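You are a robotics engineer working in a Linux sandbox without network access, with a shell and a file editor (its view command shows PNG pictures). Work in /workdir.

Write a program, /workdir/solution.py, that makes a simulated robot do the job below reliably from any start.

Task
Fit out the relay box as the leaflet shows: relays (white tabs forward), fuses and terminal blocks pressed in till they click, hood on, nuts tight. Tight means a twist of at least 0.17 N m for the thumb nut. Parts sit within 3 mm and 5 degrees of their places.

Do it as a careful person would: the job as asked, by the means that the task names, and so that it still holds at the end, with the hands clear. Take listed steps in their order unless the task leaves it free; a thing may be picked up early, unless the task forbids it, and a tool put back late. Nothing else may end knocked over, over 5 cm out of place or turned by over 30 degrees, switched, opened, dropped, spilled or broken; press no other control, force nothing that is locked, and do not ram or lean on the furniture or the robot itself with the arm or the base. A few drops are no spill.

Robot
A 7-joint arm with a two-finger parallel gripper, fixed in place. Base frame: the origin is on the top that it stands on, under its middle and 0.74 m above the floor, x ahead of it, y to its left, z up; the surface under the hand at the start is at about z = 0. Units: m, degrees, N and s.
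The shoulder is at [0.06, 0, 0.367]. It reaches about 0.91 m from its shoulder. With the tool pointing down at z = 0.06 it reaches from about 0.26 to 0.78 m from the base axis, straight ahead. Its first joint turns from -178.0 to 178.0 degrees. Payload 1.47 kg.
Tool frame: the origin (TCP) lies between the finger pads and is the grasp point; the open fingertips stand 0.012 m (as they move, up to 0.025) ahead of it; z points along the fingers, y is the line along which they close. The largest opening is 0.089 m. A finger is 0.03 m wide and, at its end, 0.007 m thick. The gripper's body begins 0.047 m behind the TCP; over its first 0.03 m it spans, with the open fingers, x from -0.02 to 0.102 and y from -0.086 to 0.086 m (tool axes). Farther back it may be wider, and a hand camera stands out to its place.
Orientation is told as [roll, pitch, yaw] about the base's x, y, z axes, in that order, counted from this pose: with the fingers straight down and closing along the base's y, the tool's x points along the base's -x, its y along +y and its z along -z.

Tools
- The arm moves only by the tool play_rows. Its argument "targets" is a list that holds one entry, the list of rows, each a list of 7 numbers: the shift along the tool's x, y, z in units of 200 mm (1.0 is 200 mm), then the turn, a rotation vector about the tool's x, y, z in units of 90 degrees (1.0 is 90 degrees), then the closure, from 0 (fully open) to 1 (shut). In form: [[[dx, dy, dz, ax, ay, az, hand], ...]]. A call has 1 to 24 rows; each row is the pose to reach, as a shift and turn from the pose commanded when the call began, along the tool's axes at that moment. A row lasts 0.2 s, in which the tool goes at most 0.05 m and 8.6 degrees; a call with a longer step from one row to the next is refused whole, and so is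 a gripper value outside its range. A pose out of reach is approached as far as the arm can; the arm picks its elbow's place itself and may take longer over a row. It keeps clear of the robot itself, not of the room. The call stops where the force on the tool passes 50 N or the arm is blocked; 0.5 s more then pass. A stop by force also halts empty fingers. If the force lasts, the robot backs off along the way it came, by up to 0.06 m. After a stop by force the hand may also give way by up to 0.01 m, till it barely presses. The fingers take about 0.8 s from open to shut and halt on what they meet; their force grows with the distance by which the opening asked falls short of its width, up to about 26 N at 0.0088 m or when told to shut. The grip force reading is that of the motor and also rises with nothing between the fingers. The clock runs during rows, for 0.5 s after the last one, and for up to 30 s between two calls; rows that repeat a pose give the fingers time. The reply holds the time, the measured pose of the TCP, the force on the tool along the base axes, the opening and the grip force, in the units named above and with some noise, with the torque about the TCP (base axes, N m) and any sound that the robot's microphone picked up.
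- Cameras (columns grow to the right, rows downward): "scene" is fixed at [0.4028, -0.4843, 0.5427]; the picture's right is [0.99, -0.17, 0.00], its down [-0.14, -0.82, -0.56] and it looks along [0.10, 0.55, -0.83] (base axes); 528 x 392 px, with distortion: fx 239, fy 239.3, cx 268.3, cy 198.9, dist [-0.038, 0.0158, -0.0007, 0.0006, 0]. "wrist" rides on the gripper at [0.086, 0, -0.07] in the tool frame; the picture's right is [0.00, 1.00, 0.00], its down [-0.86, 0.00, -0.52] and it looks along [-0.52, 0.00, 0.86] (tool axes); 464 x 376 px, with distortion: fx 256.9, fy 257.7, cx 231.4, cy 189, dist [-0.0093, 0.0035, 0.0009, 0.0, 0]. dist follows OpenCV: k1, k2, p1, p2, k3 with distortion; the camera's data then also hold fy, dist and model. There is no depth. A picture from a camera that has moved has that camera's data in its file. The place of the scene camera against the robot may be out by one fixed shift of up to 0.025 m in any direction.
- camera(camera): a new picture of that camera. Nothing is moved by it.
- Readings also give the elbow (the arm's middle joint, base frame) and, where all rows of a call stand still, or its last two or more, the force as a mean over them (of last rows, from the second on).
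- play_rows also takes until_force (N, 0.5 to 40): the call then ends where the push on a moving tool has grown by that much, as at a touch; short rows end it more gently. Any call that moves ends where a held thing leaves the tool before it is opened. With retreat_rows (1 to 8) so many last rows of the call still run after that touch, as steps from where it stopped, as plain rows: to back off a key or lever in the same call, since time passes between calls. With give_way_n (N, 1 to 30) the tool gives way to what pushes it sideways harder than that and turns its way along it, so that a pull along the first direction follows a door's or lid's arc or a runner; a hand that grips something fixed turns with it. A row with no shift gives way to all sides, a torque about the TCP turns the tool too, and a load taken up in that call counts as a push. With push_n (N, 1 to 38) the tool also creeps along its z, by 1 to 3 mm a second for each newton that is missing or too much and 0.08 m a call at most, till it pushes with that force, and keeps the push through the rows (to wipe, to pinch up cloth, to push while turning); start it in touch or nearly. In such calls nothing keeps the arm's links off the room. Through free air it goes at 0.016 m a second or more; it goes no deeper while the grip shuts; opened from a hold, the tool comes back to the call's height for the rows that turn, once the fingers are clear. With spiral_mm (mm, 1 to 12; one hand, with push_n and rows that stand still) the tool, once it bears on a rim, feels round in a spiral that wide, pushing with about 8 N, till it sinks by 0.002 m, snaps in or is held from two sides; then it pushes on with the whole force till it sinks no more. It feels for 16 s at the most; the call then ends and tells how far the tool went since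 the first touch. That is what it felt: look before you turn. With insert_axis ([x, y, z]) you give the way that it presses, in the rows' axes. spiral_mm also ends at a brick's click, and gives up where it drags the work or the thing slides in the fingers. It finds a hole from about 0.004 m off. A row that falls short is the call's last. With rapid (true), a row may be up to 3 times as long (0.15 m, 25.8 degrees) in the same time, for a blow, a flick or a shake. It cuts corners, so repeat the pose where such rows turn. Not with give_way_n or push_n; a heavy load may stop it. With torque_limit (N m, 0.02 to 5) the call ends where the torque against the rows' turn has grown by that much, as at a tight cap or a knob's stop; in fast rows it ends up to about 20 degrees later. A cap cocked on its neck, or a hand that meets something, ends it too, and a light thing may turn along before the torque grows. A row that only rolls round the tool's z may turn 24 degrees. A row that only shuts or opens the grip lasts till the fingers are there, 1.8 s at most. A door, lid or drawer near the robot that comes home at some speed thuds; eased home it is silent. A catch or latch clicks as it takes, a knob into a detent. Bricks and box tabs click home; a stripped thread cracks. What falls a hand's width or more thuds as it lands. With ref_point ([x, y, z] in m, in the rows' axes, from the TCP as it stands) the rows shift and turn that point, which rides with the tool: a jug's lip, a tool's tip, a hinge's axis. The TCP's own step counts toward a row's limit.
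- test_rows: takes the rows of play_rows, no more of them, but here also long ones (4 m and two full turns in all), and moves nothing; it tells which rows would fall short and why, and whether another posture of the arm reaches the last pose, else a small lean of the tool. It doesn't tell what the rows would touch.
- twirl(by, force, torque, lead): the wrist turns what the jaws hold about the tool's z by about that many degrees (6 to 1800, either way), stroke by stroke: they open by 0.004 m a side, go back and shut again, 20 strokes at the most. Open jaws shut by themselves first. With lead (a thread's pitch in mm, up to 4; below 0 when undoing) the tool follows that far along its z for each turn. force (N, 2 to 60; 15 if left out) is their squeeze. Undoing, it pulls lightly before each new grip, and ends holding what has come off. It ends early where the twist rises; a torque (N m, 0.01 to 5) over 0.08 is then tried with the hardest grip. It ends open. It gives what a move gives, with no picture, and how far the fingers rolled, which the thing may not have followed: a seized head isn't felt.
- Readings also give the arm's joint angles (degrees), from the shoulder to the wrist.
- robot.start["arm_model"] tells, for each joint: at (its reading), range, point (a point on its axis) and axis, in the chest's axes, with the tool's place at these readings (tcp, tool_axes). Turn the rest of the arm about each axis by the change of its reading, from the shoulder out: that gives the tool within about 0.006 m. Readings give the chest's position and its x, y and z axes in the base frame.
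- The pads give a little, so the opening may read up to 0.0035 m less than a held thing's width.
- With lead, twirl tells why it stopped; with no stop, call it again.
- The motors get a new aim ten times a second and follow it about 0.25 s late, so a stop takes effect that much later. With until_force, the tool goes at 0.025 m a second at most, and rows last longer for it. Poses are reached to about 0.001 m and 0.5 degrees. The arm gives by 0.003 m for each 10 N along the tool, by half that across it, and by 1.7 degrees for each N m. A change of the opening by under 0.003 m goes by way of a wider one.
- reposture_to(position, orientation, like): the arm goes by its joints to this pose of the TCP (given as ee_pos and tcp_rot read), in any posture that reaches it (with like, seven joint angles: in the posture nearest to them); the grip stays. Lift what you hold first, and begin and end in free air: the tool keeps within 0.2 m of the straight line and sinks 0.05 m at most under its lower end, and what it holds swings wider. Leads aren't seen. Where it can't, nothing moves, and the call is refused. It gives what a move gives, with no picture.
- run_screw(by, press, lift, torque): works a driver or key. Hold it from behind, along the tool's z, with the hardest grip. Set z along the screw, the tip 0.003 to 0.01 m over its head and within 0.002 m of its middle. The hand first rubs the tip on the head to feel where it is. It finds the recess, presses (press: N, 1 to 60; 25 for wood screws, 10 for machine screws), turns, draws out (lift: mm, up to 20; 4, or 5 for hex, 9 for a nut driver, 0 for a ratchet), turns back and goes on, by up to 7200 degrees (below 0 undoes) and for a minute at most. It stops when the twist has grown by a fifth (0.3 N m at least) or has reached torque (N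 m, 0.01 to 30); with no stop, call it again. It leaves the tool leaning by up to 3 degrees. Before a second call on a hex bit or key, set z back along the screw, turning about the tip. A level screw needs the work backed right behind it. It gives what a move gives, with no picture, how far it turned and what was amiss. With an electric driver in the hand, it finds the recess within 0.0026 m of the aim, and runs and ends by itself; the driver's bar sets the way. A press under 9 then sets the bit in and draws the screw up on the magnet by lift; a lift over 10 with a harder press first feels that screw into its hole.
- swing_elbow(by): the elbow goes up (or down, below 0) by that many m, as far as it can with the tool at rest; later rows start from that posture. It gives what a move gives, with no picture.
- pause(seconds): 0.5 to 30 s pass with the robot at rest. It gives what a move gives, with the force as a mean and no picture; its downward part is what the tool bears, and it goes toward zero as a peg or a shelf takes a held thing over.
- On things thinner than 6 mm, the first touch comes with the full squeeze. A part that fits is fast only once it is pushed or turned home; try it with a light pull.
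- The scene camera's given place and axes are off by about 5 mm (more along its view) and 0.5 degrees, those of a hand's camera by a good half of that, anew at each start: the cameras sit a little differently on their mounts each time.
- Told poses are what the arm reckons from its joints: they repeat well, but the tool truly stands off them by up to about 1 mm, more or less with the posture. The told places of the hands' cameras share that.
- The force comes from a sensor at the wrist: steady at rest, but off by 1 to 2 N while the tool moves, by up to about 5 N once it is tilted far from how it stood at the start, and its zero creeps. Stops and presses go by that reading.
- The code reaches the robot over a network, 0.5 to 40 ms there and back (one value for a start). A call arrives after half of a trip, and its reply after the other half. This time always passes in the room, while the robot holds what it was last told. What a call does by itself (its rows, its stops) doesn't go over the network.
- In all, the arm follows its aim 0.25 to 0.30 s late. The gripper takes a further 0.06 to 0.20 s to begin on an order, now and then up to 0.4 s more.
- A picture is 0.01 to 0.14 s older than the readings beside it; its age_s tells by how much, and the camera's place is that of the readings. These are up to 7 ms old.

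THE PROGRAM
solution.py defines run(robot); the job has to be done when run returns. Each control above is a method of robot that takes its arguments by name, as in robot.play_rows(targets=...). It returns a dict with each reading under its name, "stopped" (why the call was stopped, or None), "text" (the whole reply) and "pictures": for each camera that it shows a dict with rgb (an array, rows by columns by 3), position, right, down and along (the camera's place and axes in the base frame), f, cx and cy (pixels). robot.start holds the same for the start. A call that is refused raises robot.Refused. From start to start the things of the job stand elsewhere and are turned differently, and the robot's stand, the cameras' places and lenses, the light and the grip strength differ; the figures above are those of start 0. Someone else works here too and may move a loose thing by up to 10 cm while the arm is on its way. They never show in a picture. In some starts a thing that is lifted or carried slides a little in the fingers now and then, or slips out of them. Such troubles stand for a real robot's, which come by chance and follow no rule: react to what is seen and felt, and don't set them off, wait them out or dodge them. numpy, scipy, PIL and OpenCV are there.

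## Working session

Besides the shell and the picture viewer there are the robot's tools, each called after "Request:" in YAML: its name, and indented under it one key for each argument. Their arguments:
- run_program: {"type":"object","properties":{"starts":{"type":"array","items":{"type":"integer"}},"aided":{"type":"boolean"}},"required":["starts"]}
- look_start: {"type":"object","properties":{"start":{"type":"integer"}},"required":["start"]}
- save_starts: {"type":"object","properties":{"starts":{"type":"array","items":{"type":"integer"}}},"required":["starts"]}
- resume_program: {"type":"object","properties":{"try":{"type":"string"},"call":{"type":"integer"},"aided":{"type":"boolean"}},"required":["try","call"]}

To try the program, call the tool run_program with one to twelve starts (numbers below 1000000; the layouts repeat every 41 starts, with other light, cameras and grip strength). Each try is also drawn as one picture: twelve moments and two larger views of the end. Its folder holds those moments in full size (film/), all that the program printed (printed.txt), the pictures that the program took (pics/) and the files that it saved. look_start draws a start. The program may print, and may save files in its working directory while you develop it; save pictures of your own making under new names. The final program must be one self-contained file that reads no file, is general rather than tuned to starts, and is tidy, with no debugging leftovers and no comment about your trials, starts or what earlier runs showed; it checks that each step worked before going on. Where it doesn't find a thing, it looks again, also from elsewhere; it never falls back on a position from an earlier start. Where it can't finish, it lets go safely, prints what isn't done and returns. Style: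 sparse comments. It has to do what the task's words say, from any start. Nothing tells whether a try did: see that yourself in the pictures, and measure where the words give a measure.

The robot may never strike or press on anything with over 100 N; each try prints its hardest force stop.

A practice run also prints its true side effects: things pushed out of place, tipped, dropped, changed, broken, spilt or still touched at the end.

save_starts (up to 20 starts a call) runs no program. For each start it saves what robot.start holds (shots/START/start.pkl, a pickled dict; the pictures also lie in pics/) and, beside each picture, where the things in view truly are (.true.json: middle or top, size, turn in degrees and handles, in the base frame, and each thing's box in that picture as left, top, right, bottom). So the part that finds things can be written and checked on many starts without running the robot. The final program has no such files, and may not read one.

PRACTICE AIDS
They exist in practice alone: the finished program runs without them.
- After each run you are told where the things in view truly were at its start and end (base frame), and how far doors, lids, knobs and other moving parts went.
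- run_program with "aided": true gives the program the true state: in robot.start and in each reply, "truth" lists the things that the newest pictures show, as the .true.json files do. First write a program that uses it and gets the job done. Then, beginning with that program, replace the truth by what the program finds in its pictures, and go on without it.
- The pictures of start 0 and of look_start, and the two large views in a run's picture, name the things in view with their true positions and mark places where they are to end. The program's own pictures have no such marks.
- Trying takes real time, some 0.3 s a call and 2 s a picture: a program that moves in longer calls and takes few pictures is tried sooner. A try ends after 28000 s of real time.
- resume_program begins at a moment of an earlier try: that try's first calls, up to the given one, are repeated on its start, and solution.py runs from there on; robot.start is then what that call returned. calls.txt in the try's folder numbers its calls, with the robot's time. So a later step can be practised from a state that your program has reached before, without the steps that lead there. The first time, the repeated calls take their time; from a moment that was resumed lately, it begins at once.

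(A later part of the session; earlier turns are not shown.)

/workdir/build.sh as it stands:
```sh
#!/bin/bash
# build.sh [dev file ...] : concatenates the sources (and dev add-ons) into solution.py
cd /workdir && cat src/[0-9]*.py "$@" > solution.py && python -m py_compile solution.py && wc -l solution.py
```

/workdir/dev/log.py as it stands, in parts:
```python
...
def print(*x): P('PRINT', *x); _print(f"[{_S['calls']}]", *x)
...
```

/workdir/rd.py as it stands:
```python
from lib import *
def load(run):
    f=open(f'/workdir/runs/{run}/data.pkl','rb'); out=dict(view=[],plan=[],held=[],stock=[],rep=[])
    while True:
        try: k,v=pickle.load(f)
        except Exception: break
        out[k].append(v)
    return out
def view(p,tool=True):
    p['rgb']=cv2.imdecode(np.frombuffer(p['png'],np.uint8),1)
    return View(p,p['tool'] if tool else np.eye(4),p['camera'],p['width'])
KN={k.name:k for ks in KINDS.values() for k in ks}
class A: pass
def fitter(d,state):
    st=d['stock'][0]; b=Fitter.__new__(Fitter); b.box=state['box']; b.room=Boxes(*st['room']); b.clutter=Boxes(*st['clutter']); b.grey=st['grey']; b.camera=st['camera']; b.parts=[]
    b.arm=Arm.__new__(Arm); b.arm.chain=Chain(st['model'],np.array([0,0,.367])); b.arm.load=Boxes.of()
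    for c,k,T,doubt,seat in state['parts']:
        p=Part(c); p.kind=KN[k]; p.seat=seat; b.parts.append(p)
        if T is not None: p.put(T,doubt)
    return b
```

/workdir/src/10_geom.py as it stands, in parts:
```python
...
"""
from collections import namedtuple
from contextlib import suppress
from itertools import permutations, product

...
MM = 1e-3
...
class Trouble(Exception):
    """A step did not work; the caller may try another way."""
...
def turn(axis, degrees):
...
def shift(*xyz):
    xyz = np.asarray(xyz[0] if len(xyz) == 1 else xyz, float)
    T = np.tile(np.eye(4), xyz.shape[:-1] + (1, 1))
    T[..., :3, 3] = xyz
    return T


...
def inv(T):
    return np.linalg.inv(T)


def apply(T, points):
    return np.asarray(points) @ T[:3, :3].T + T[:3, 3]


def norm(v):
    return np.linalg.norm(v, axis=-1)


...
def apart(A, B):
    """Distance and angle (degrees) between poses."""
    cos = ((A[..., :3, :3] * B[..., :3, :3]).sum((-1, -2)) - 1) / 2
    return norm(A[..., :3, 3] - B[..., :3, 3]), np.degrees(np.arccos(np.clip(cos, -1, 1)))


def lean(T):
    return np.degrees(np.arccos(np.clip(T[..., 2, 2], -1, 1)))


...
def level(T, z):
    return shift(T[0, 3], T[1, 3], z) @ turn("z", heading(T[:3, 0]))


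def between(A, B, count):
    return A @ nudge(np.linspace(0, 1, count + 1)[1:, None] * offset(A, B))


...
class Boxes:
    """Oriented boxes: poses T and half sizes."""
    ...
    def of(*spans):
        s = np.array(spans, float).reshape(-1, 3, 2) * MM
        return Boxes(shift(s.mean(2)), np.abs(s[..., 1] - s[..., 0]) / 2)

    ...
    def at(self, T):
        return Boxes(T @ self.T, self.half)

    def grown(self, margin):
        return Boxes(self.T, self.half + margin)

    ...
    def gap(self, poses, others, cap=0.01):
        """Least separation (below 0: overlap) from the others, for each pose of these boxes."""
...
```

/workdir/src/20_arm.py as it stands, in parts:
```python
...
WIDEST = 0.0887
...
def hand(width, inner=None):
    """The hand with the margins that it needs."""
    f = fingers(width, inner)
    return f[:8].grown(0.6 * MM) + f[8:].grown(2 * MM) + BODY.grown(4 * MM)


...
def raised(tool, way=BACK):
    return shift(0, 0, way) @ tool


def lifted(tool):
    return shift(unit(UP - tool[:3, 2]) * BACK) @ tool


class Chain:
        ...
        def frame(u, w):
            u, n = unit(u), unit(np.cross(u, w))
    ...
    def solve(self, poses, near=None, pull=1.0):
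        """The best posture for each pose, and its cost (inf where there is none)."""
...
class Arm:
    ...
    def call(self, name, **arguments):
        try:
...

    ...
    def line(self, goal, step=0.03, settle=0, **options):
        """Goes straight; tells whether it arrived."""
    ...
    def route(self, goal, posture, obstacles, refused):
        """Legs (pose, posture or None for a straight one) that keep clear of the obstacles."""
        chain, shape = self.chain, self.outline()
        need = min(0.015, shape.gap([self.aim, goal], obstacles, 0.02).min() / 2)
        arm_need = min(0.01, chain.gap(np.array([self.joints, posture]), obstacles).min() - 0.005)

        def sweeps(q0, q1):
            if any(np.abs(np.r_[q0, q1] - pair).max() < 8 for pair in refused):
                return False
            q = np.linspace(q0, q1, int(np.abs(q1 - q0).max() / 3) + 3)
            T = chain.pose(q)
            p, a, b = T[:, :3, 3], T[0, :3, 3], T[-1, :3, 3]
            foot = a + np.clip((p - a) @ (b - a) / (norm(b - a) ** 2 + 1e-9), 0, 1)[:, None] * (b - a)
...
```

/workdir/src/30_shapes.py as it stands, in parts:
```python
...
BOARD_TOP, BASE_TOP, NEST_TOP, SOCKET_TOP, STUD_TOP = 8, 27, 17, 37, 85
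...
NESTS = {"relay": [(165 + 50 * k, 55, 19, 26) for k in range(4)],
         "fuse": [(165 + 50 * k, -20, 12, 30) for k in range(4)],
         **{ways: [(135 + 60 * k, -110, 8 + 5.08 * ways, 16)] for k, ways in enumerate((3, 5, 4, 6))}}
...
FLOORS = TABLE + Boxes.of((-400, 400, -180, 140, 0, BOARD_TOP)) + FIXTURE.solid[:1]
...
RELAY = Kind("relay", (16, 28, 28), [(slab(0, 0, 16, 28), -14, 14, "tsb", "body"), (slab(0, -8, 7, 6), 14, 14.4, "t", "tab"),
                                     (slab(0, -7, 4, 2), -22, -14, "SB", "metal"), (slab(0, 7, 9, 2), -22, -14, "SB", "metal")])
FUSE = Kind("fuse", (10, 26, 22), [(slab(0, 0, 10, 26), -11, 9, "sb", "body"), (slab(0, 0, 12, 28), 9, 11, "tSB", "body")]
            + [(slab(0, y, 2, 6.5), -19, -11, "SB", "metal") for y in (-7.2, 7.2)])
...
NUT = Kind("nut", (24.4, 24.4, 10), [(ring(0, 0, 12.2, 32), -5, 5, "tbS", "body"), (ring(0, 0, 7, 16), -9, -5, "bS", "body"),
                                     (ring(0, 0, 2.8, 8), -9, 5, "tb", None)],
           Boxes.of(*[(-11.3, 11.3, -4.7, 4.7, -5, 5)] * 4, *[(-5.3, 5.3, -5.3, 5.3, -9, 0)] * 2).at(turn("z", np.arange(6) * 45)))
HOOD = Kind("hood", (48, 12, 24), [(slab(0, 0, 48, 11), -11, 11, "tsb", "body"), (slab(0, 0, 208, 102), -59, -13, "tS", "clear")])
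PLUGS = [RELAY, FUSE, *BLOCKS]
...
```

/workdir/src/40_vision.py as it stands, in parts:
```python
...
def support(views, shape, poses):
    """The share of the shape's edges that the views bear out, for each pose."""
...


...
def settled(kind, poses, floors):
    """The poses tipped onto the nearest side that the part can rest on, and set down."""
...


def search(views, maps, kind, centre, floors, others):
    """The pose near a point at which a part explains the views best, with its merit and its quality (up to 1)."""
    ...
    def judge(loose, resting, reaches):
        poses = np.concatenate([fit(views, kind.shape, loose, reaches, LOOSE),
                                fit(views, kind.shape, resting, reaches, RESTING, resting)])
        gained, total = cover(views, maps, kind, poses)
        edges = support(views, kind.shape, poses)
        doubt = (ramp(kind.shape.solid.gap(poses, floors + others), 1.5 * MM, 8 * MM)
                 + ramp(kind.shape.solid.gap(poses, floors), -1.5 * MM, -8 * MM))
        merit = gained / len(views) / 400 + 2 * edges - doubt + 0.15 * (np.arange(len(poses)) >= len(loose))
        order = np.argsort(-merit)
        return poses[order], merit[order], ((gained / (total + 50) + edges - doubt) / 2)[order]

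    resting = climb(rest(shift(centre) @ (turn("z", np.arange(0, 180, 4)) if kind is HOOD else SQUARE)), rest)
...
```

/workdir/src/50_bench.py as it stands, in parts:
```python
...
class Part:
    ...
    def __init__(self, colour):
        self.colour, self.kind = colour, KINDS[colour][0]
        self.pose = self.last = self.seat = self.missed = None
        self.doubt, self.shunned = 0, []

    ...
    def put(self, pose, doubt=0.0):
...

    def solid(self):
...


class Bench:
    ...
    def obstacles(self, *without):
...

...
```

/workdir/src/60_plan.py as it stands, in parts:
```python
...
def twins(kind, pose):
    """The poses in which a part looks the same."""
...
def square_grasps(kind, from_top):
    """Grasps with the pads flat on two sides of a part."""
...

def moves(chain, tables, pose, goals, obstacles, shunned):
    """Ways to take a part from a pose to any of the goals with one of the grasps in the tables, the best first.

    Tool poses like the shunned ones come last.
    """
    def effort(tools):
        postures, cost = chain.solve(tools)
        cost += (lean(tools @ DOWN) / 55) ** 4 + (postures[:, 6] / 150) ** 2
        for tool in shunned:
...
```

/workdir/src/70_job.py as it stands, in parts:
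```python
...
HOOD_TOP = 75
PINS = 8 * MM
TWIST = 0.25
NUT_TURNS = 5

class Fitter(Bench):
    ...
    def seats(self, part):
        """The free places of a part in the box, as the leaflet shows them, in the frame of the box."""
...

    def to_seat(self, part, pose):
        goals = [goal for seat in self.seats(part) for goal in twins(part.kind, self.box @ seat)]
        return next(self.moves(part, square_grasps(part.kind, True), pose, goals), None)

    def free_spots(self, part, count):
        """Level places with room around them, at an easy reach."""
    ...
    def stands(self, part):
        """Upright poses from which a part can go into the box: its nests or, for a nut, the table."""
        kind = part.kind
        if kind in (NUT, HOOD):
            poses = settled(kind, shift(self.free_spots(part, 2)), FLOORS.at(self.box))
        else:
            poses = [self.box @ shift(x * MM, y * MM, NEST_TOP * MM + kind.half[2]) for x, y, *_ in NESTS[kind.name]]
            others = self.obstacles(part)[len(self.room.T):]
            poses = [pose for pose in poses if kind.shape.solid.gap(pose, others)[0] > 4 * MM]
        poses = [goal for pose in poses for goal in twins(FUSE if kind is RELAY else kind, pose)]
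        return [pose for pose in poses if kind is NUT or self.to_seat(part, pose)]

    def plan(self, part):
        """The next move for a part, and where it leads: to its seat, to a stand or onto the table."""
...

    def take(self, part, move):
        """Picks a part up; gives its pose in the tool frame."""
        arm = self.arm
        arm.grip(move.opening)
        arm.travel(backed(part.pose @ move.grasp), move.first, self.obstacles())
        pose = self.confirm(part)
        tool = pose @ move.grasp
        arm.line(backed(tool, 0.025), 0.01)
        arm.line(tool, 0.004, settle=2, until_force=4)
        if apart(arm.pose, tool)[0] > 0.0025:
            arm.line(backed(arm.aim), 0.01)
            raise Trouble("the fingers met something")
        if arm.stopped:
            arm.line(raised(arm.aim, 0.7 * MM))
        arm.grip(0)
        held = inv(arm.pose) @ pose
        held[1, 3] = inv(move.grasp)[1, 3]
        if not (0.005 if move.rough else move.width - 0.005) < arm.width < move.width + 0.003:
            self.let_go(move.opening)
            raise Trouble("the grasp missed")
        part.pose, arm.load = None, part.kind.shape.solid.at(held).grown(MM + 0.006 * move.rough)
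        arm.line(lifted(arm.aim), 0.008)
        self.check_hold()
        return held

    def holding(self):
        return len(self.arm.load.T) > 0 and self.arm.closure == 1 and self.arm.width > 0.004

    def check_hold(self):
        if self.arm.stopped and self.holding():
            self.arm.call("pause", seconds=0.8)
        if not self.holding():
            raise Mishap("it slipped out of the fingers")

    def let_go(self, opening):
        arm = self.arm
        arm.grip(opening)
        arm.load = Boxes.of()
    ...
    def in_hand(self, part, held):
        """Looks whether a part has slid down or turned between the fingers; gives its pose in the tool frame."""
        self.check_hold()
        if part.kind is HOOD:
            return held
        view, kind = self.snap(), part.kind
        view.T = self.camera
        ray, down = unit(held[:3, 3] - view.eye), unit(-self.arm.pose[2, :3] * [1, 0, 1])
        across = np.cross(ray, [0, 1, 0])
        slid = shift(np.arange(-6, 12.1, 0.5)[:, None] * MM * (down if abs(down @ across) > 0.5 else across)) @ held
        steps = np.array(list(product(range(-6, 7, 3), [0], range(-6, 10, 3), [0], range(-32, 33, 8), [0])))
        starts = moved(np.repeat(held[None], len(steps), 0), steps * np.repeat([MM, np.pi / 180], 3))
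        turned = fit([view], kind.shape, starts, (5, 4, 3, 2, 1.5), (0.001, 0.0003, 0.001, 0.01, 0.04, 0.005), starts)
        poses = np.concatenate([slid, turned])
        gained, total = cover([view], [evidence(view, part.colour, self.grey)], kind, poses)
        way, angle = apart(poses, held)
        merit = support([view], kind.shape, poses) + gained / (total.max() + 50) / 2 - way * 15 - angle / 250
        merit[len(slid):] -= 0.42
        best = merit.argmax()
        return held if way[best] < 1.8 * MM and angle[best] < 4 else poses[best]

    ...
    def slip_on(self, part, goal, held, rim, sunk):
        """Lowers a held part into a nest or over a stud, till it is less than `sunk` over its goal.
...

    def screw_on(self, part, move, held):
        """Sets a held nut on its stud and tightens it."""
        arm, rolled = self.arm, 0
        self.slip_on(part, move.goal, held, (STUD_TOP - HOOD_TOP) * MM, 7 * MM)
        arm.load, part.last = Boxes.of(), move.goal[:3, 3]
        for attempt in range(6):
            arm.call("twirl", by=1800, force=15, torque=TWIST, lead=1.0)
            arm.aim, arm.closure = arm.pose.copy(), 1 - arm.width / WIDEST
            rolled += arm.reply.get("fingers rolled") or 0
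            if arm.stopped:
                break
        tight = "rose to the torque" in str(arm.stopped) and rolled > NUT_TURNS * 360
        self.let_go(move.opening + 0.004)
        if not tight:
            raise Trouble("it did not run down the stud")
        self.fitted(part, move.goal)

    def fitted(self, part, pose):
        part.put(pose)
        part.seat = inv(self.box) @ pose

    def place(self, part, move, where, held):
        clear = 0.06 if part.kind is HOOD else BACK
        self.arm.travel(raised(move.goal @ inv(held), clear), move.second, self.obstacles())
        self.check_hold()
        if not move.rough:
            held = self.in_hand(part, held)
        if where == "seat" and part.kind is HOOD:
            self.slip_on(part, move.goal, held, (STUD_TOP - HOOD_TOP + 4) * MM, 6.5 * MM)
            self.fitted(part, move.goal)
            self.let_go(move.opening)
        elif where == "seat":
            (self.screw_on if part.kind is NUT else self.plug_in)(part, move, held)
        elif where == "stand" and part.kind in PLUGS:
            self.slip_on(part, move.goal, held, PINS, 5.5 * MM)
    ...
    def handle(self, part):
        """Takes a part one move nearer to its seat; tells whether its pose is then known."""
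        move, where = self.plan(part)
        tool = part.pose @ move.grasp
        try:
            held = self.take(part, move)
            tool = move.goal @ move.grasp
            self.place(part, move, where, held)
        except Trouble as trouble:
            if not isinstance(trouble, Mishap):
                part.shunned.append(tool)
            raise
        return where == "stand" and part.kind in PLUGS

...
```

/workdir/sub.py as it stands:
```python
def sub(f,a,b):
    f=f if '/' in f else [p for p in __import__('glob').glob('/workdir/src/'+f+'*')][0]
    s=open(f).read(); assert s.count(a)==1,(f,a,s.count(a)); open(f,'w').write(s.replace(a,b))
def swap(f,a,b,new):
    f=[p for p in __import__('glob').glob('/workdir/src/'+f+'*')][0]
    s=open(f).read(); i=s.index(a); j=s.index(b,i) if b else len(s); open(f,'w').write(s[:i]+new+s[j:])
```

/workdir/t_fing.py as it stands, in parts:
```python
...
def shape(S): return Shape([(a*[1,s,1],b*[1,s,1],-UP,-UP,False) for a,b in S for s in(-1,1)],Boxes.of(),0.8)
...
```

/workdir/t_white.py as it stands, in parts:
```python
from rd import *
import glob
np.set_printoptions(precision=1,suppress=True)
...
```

View /workdir/v/m.png

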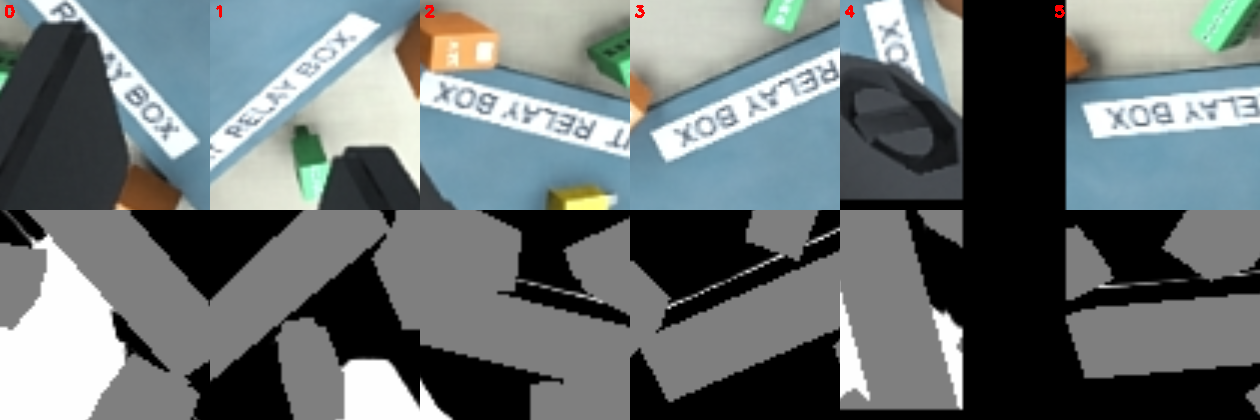

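```bash
cd /workdir; export OMP_NUM_THREADS=1 OPENBLAS_NUM_THREADS=1; python - <<'E'
from sub import *
sub('10','from collections import namedtuple','import re\nfrom collections import namedtuple')
sub('10','from itertools import permutations, product','from itertools import product')
sub('40','''        order = np.argsort(-merit)
        return poses[order], merit[order], ((gained / (total + 50) + edges - doubt) / 2)[order]
''','''        order, share = np.argsort(-merit), gained / (total + 50)
        return poses[order], merit[order], np.minimum((share + edges - doubt) / 2, share + 0.24)[order]
''')
sub('20','''        need = min(0.015, shape.gap([self.aim, goal], obstacles, 0.02).min() / 2)
''','''        room = shape.gap([self.aim, goal], obstacles, 0.02).min()
        need = min(room / 2, room - MM)
''')
sub('50','self.doubt, self.shunned = 0, []','self.doubt, self.turns, self.shunned = 0, 0, []')
sub('60','''def moves(chain,''','''def way_out(tool, shape, obstacles):
    """Poses by which a hand and its load come up from a grasp: directly or, from under something, sideways first."""
    ways = [[lifted(tool)]]
    for far, height, bearing in product((0.03, 0.06, 0.09), (0.005, 0.01), range(0, 360, 30)):
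        aside = shift(apply(turn("z", bearing), [far, 0, height])) @ tool
        ways.append([raised(tool, height), aside, lifted(aside)])
    merits = []
    for way in ways:
        gaps = shape.gap(np.concatenate([between(a, b, 6) for a, b in zip([tool] + way, way)]), obstacles)
        if not merits and gaps.min() > min(shape.gap(tool, obstacles)[0] - MM, 2 * MM):
            return way
        merits.append(min(gaps.min(), 3 * MM) + gaps[-1] / 2 + gaps.mean() / 4 - 0.02 * apart(tool, way[-1])[0])
    return ways[np.argmax(merits)]


def moves(chain,''')
sub('70','''TWIST = 0.25
''','''TWIST, TIGHT = 0.25, 0.19
''')
sub('70','''    def to_seat(self, part, pose):
        goals = [goal for seat in self.seats(part) for goal in twins(part.kind, self.box @ seat)]
        return next(self.moves(part, square_grasps(part.kind, True), pose, goals), None)
''','''    def to_seat(self, part, pose, seats=None):
        goals = [goal for seat in seats or self.seats(part) for goal in twins(part.kind, self.box @ seat)]
        return next(self.moves(part, square_grasps(part.kind, True), pose, goals), None)

    def stud_of(self, part):
        """The seat of the stud on which a nut sits, if it does."""
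        for seat in self.seats(part) if part.kind is NUT else ():
            way = (part.pose - self.box @ seat)[:3, 3]
            if norm(way[:2]) < 3 * MM and way[2] < 7.5 * MM and lean(part.pose) < 15:
                return seat
''')
sub('70','''            poses = settled(kind, shift(self.free_spots(part, 2)), FLOORS.at(self.box))
        else:
            poses = [self.box @ shift(x * MM, y * MM, NEST_TOP * MM + kind.half[2]) for x, y, *_ in NESTS[kind.name]]
            others = self.obstacles(part)[len(self.room.T):]
            poses = [pose for pose in poses if kind.shape.solid.gap(pose, others)[0] > 4 * MM]
        poses = [goal for pose in poses for goal in twins(FUSE if kind is RELAY else kind, pose)]
''','''            poses = settled(kind, shift(self.free_spots(part, 2)) @ level(self.box, 0) @ shift(-self.box[:3, 3]), FLOORS.at(self.box))
        else:
            poses = [self.box @ shift(x * MM, y * MM, NEST_TOP * MM + kind.half[2]) for x, y, *_ in NESTS[kind.name]]
        others = self.obstacles(part)[len(self.room.T) if kind in PLUGS else 2:]
        poses = [goal for pose in poses if kind.shape.solid.gap(pose, others)[0] > 4 * MM
                 for goal in twins(FUSE if kind is RELAY else kind, pose)]
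''')
sub('70','shift(self.free_spots(part, 2)) @ level(self.box, 0) @ shift(-self.box[:3, 3])','shift(self.free_spots(part, 2))')
sub('70','''    def take(self, part, move):
        """Picks a part up; gives its pose in the tool frame."""
''','''    def grasp(self, part, move):
        """Takes hold of a part; gives its pose in the tool frame."""
''')
sub('70','''        part.pose, arm.load = None, part.kind.shape.solid.at(held).grown(MM + 0.006 * move.rough)
        arm.line(lifted(arm.aim), 0.008)
        self.check_hold()
        return held
''','''        return held

    def take(self, part, move):
        arm, held = self.arm, self.grasp(part, move)
        load = part.kind.shape.solid.at(held)
        part.pose, arm.load = None, load.grown(MM + 0.006 * move.rough)
        for pose in way_out(arm.aim, hand(arm.width) + load, self.obstacles()[2:]):
            arm.line(pose, 0.008, until_force=7)
            caught = arm.stopped and "changed by" in arm.stopped
            self.check_hold()
            if caught:
                raise Trouble("it caught on something")
        return held
''')
sub('70','''        merit = support([view], kind.shape, poses) + gained / (total.max() + 50) / 2 - way * 15 - angle / 250
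''','''        weight = 0 if part.colour == "white" else 0.5  # in the shade of the hand, white is no guide
        merit = support([view], kind.shape, poses) + weight * gained / (total.max() + 50) - way * 15 - angle / 250
''')
swap('70','    def screw_on(self','    def fitted(self','''    def screw_on(self, part, move, held):
        self.slip_on(part, move.goal, held, (STUD_TOP - HOOD_TOP) * MM, 7 * MM)
        self.arm.load, part.turns = Boxes.of(), 0
        self.tighten(part, move)

    def tighten(self, part, move):
        """Runs a held nut down its stud till it is tight, and lets go."""
        arm = self.arm
        part.put(move.goal, 3 * MM)
        for _ in range(6):
            arm.call("twirl", by=1800, force=15, torque=TWIST, lead=1.0)
            arm.aim, arm.closure = arm.pose.copy(), 1 - arm.width / WIDEST
            part.turns += (arm.reply.get("fingers rolled") or 0) / 360
            if arm.stopped:
                break
        told = re.search(r"at about ([\\d.]+) N m", str(arm.stopped))
        torque = float(told[1]) if told else TWIST * ("rose to the torque" in str(arm.stopped))
        self.let_go(move.opening + 0.004)
        if torque < TIGHT or part.turns < NUT_TURNS:
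            raise Trouble(f"it is not tight after {part.turns:.1f} turns, at {torque} N m")
        self.fitted(part, move.goal)

    def retighten(self, part, seat):
        """Goes on with a nut that sits on its stud."""
        move = self.to_seat(part, self.box @ seat, [seat])
        if move is None:
            raise Trouble("no way to grasp it")
        if (part.pose - move.goal)[2, 3] < 1.2 * MM:
            part.turns = NUT_TURNS
        part.put(shift(0, 0, max((part.pose - move.goal)[2, 3], 0)) @ self.box @ seat)
        self.grasp(part, move)
        self.tighten(part, move)

''')
sub('70','''        move, where = self.plan(part)
        tool = part.pose @ move.grasp
''','''        stud = self.stud_of(part)
        if stud is not None:
            return self.retighten(part, stud)
        move, where = self.plan(part)
        tool = part.pose @ move.grasp
''')
E
./build.sh dev/log.py; cat > t_56.py <<'E'
from rd import *
import glob
np.set_printoptions(precision=1,suppress=True)
for run in sys.argv[1:]:
  d=load(run)
  for st in d['plan']:
    b=fitter(d,st); p=b.parts[st['part']]
    if p.kind is not HOOD and 'all' not in os.environ: continue
    try: m,w=b.plan(p)
    except Trouble as e: print(e); continue
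    tool=p.pose@m.grasp; load_=p.kind.shape.solid.at(inv(m.grasp)); p.pose=None; t=time.time()
    way=way_out(tool,hand(m.width)+load_,b.obstacles()[2:])
    if len(way)>1:
        print(run,st['call'],p,w,[(T-tool)[:3,3]*1e3 for T in way],[(hand(m.width)+load_).gap(T,b.obstacles()[2:])*1e3 for T in [tool]+way],'%.1fs'%(time.time()-t))
        arm=b.arm; arm.aim=way[-1]; arm.joints=arm.chain.solve(way[-1],m.first,10)[0][0]; arm.width=m.width; arm.load=load_.grown(MM)
        try: print('   route',[(T[:3,3]*1e3,q is not None) for T,q in arm.route(raised(m.goal@m.grasp,.06),m.second,b.obstacles(),[])])
        except Trouble as e: print('   ',e)
E
sed -i 's/^import glob/import glob,os/' t_56.py; python t_56.py 017_start56 017_start41 017_start50 017_start48 2>&1 | tail -20
```

```text
1839 solution.py
017_start56 481 hood seat [array([0., 0., 5.]), array([-77.9,  45. ,   5. ]), array([-77.9,  45. ,  45. ])] [array([9.4]), array([8.4]), array([8.4]), array([3.5])] 0.1s
   route [(array([  9. , 376.6, 320. ]), False), (array([407.3,  96.8, 180. ]), True), (array([407.3,  96.8, 166.1]), False)]
017_start56 502 hood seat [array([0., 0., 5.]), array([-77.9,  45. ,   5. ]), array([-78.,  45.,  45.])] [array([6.2]), array([6.2]), array([10.]), array([10.])] 0.1s
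   route [(array([  5.9, 349.2, 240. ]), False), (array([407.3,  96.8, 180. ]), True), (array([407.3,  96.8, 166.1]), False)]
017_start56 522 hood seat [array([0., 0., 5.]), array([-52.,  30.,   5.]), array([-52. ,  30.1,  45. ])] [array([0.4]), array([0.4]), array([10.]), array([10.])] 0.1s
   route [(array([ 20.6, 349.6, 240. ]), False), (array([407.3,  96.8, 180. ]), True), (array([407.3,  96.8, 166.1]), False)]
017_start56 543 hood seat [array([0., 0., 5.]), array([-26.,  15.,   5.]), array([-26.8,  16. ,  45. ])] [array([2.9]), array([2.7]), array([10.]), array([10.])] 0.1s
   route [(array([ 29.5, 352.6, 240. ]), False), (array([407.3,  96.9, 231.4]), True), (array([407.3,  96.8, 171.4]), False)]
017_start56 563 hood seat [array([0., 0., 5.]), array([-26.,  15.,   5.]), array([-26.9,  16. ,  45. ])] [array([2.8]), array([3.1]), array([10.]), array([10.])] 0.1s
   route [(array([ 33.3, 346.7, 240. ]), False), (array([403.1, 101.1, 226.1]), True), (array([403.1, 101. , 166.1]), False)]
017_start56 584 hood seat [array([0., 0., 5.]), array([-26.,  15.,   5.]), array([-26.7,  16. ,  45. ])] [array([3.4]), array([3.8]), array([10.]), array([10.])] 0.1s
   route [(array([ 28.9, 352.4, 240. ]), False), (array([407.3,  96.9, 232.5]), True), (array([407.3,  96.8, 172.5]), False)]
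```

```bash
cd /workdir; export OMP_NUM_THREADS=1 OPENBLAS_NUM_THREADS=1; python - <<'E'
from sub import *
sub('60','product((0.03, 0.06, 0.09), (0.005, 0.01), range(0, 360, 30))','product(np.arange(0.02, 0.11, 0.02), (0.005, 0.01), range(0, 360, 15))')
sub('60','merits.append(min(gaps.min(), 3 * MM) + gaps[-1] / 2','merits.append(2 * min(gaps.min(), 3 * MM) + gaps[-1] / 2')
E
./build.sh dev/log.py; python t_56.py 017_start56 | head -4; (all=1 timeout 550 python t_56.py 017_start44 017_start68 2>&1 | tail -20) & (timeout 560 python t_spot.py 2>&1 | tail -30); wait
```

```text
1839 solution.py
017_start56 481 hood seat [array([0., 0., 5.]), array([-56.6,  56.6,   5. ]), array([-56.6,  56.6,  45. ])] [array([9.4]), array([8.4]), array([9.2]), array([9.3])] 0.4s
   route [(array([ 35.7, 348.5, 240. ]), False), (array([407.3,  96.8, 180. ]), True), (array([407.3,  96.8, 166.1]), False)]
017_start56 502 hood seat [array([0., 0., 5.]), array([-69.3,  40. ,   5. ]), array([-69.3,  40. ,  45. ])] [array([6.2]), array([6.2]), array([10.]), array([10.])] 0.3s
   route [(array([ 14.6, 344.2, 240. ]), False), (array([407.3,  96.8, 180. ]), True), (array([407.3,  96.8, 166.1]), False)]
2 39s | yellow fuse as fuse q0.83 e3.0 lean 87/86  n15 minq 0.69
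6 31s | clear hood as hood q0.52 e2.6 lean 0/0 | thumb nut as nut q0.76 e3.2 lean 50/49  n15 minq 0.52
9 43s | red fuse as fuse q0.78 e2.6 lean 87/87 | purple fuse as fuse q0.81 e2.6 lean 90/87 | white fuse as fuse q0.84 e3.3 lean 63/64  n15 minq 0.57
10 35s  n15 minq 0.55
11 31s | blue relay as relay q0.55 e4.0 lean 53/56 | purple fuse as fuse q0.75 e2.6 lean 87/87  n14 minq 0.55
19 33s | red fuse as fuse q0.56 e3.8 lean 90/82 | yellow fuse as fuse q0.51 e2.2 lean 87/87 | purple fuse as fuse q0.77 e3.2 lean 87/87 | white fuse as fuse q0.75 e3.7 lean 64/64  n15 minq 0.51
21 31s | orange relay as relay q0.53 e3.0 lean 59/59 | red fuse as fuse q0.79 e2.7 lean 100/98  n15 minq 0.53
27 33s | yellow fuse as fuse q0.75 e2.6 lean 87/87  n15 minq 0.63
28 34s | purple fuse as fuse q0.79 e2.6 lean 87/87  n15 minq 0.62
31 38s | thumb nut as nut q0.80 e2.8 lean 52/52  n15 minq 0.56
34 32s | five-way terminal block as 5 q0.69 e2.5 lean 0/0 | red fuse as fuse q0.79 e2.7 lean 87/87  n15 minq 0.64
38 31s | four-way terminal block as 4 q0.67 e2.8 lean 0/0 | red fuse as fuse q0.80 e2.5 lean 87/87  n15 minq 0.63
```

```bash
cd /workdir; export OMP_NUM_THREADS=1 OPENBLAS_NUM_THREADS=1; cat t_spot.py; grep stock runs/017_start52/log.txt | cut -c1-100
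```

```text
from lib import *
from multiprocessing import Pool
cv2.setNumThreads(1)
def colour_of(n): return 'green' if 'block' in n else 'black' if 'nut' in n else 'hood' if 'hood' in n else n.split()[0]
def bench(d):
    b=Bench.__new__(Bench); b.parts=[Part(c) for c,n in STOCK.items() for _ in range(n)]; b.box=d['box']; b.camera=d['camera']; return b
W={'three':3,'four':4,'five':5,'six':6}
def one(s):
    d=dataset(s); b=bench(d); t0=time.time(); b.take_stock(d['V'][:9]); t0=time.time()-t0
    T=[t for t in d['truth'] if 'size' in t and (t['size'][0]<.05 or 'hood' in t['name'])]; out=f'{s} {t0:.0f}s '; Q=[]
    for p in b.parts:
        if p.pose is None: out+=f'| {p} LOST '; continue
        def err(pose,kind):
            P=apply(pose,kind.corners); c=(P.max(0)+P.min(0))/2
            t=min((t for t in T if colour_of(t['name'])==p.colour),key=lambda t:norm(c-t['centre'])); return t,norm(c-t['centre'])*1e3
        t,e=err(p.pose,p.kind)
        if e>6: out+=f"| far {p} e{e:.0f} "
        V=[v for v in d['V'] if isinstance(v.tag,tuple) and v.tag[0]==t['name'] and norm(np.array(v.tag[1])-t['centre'])<.002]
        if len(V)<2: continue
        q,kind,pose=b.locate(p,V,p.last); t,e=err(pose,kind); Q.append(q)
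        wrong=p.colour=='green' and W[t['name'].split('-')[0]]!=kind.name
        if e>2.5 or abs(lean(pose)-t['tilt'])>9 or q<.52 or wrong: out+=f"| {t['name']} as {kind.name} q{q:.2f} e{e:.1f} lean {lean(pose):.0f}/{t['tilt']} "
    return out+f' n{len(Q)} minq {min(Q):.2f}'
if __name__=='__main__':
    for o in Pool(2).map(one,[int(a) for a in sys.argv[1:]] or STARTS): print(o)
[18 26s] stock hood [-245.1   25.9   67. ] lean 0
[18 26s] stock blue relay [331.7 -14.9  30.3] lean 0
[18 26s] stock blue relay [420.2 -42.6  20.1] lean 53
[18 26s] stock orange relay [149.    0.9  29.8] lean 0
[18 26s] stock orange relay [  16.9 -152.3   29.8] lean 0
[18 26s] stock 4-way block [183.9 -72.1  24.3] lean 0
[18 26s] stock 6-way block [264.1 -64.9  24.6] lean 0
[18 26s] stock 3-way block [-145.2 -136.4   24.2] lean 0
[18 26s] stock 5-way block [ 388.8 -171.7   24.8] lean 0
[18 26s] stock red fuse [309.8  21.2  14. ] lean 90
[18 26s] stock yellow fuse [356.7 -61.8  13.7] lean 90
[18 26s] stock purple fuse [  65.8 -173.4   13.4] lean 90
[18 26s] stock black nut [-281.   -74.5   16.6] lean 0
[18 26s] stock black nut [-183.9  121.5   16.9] lean 0
[18 26s] stock white fuse [375.5 133.1  13.3] lean 87
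```

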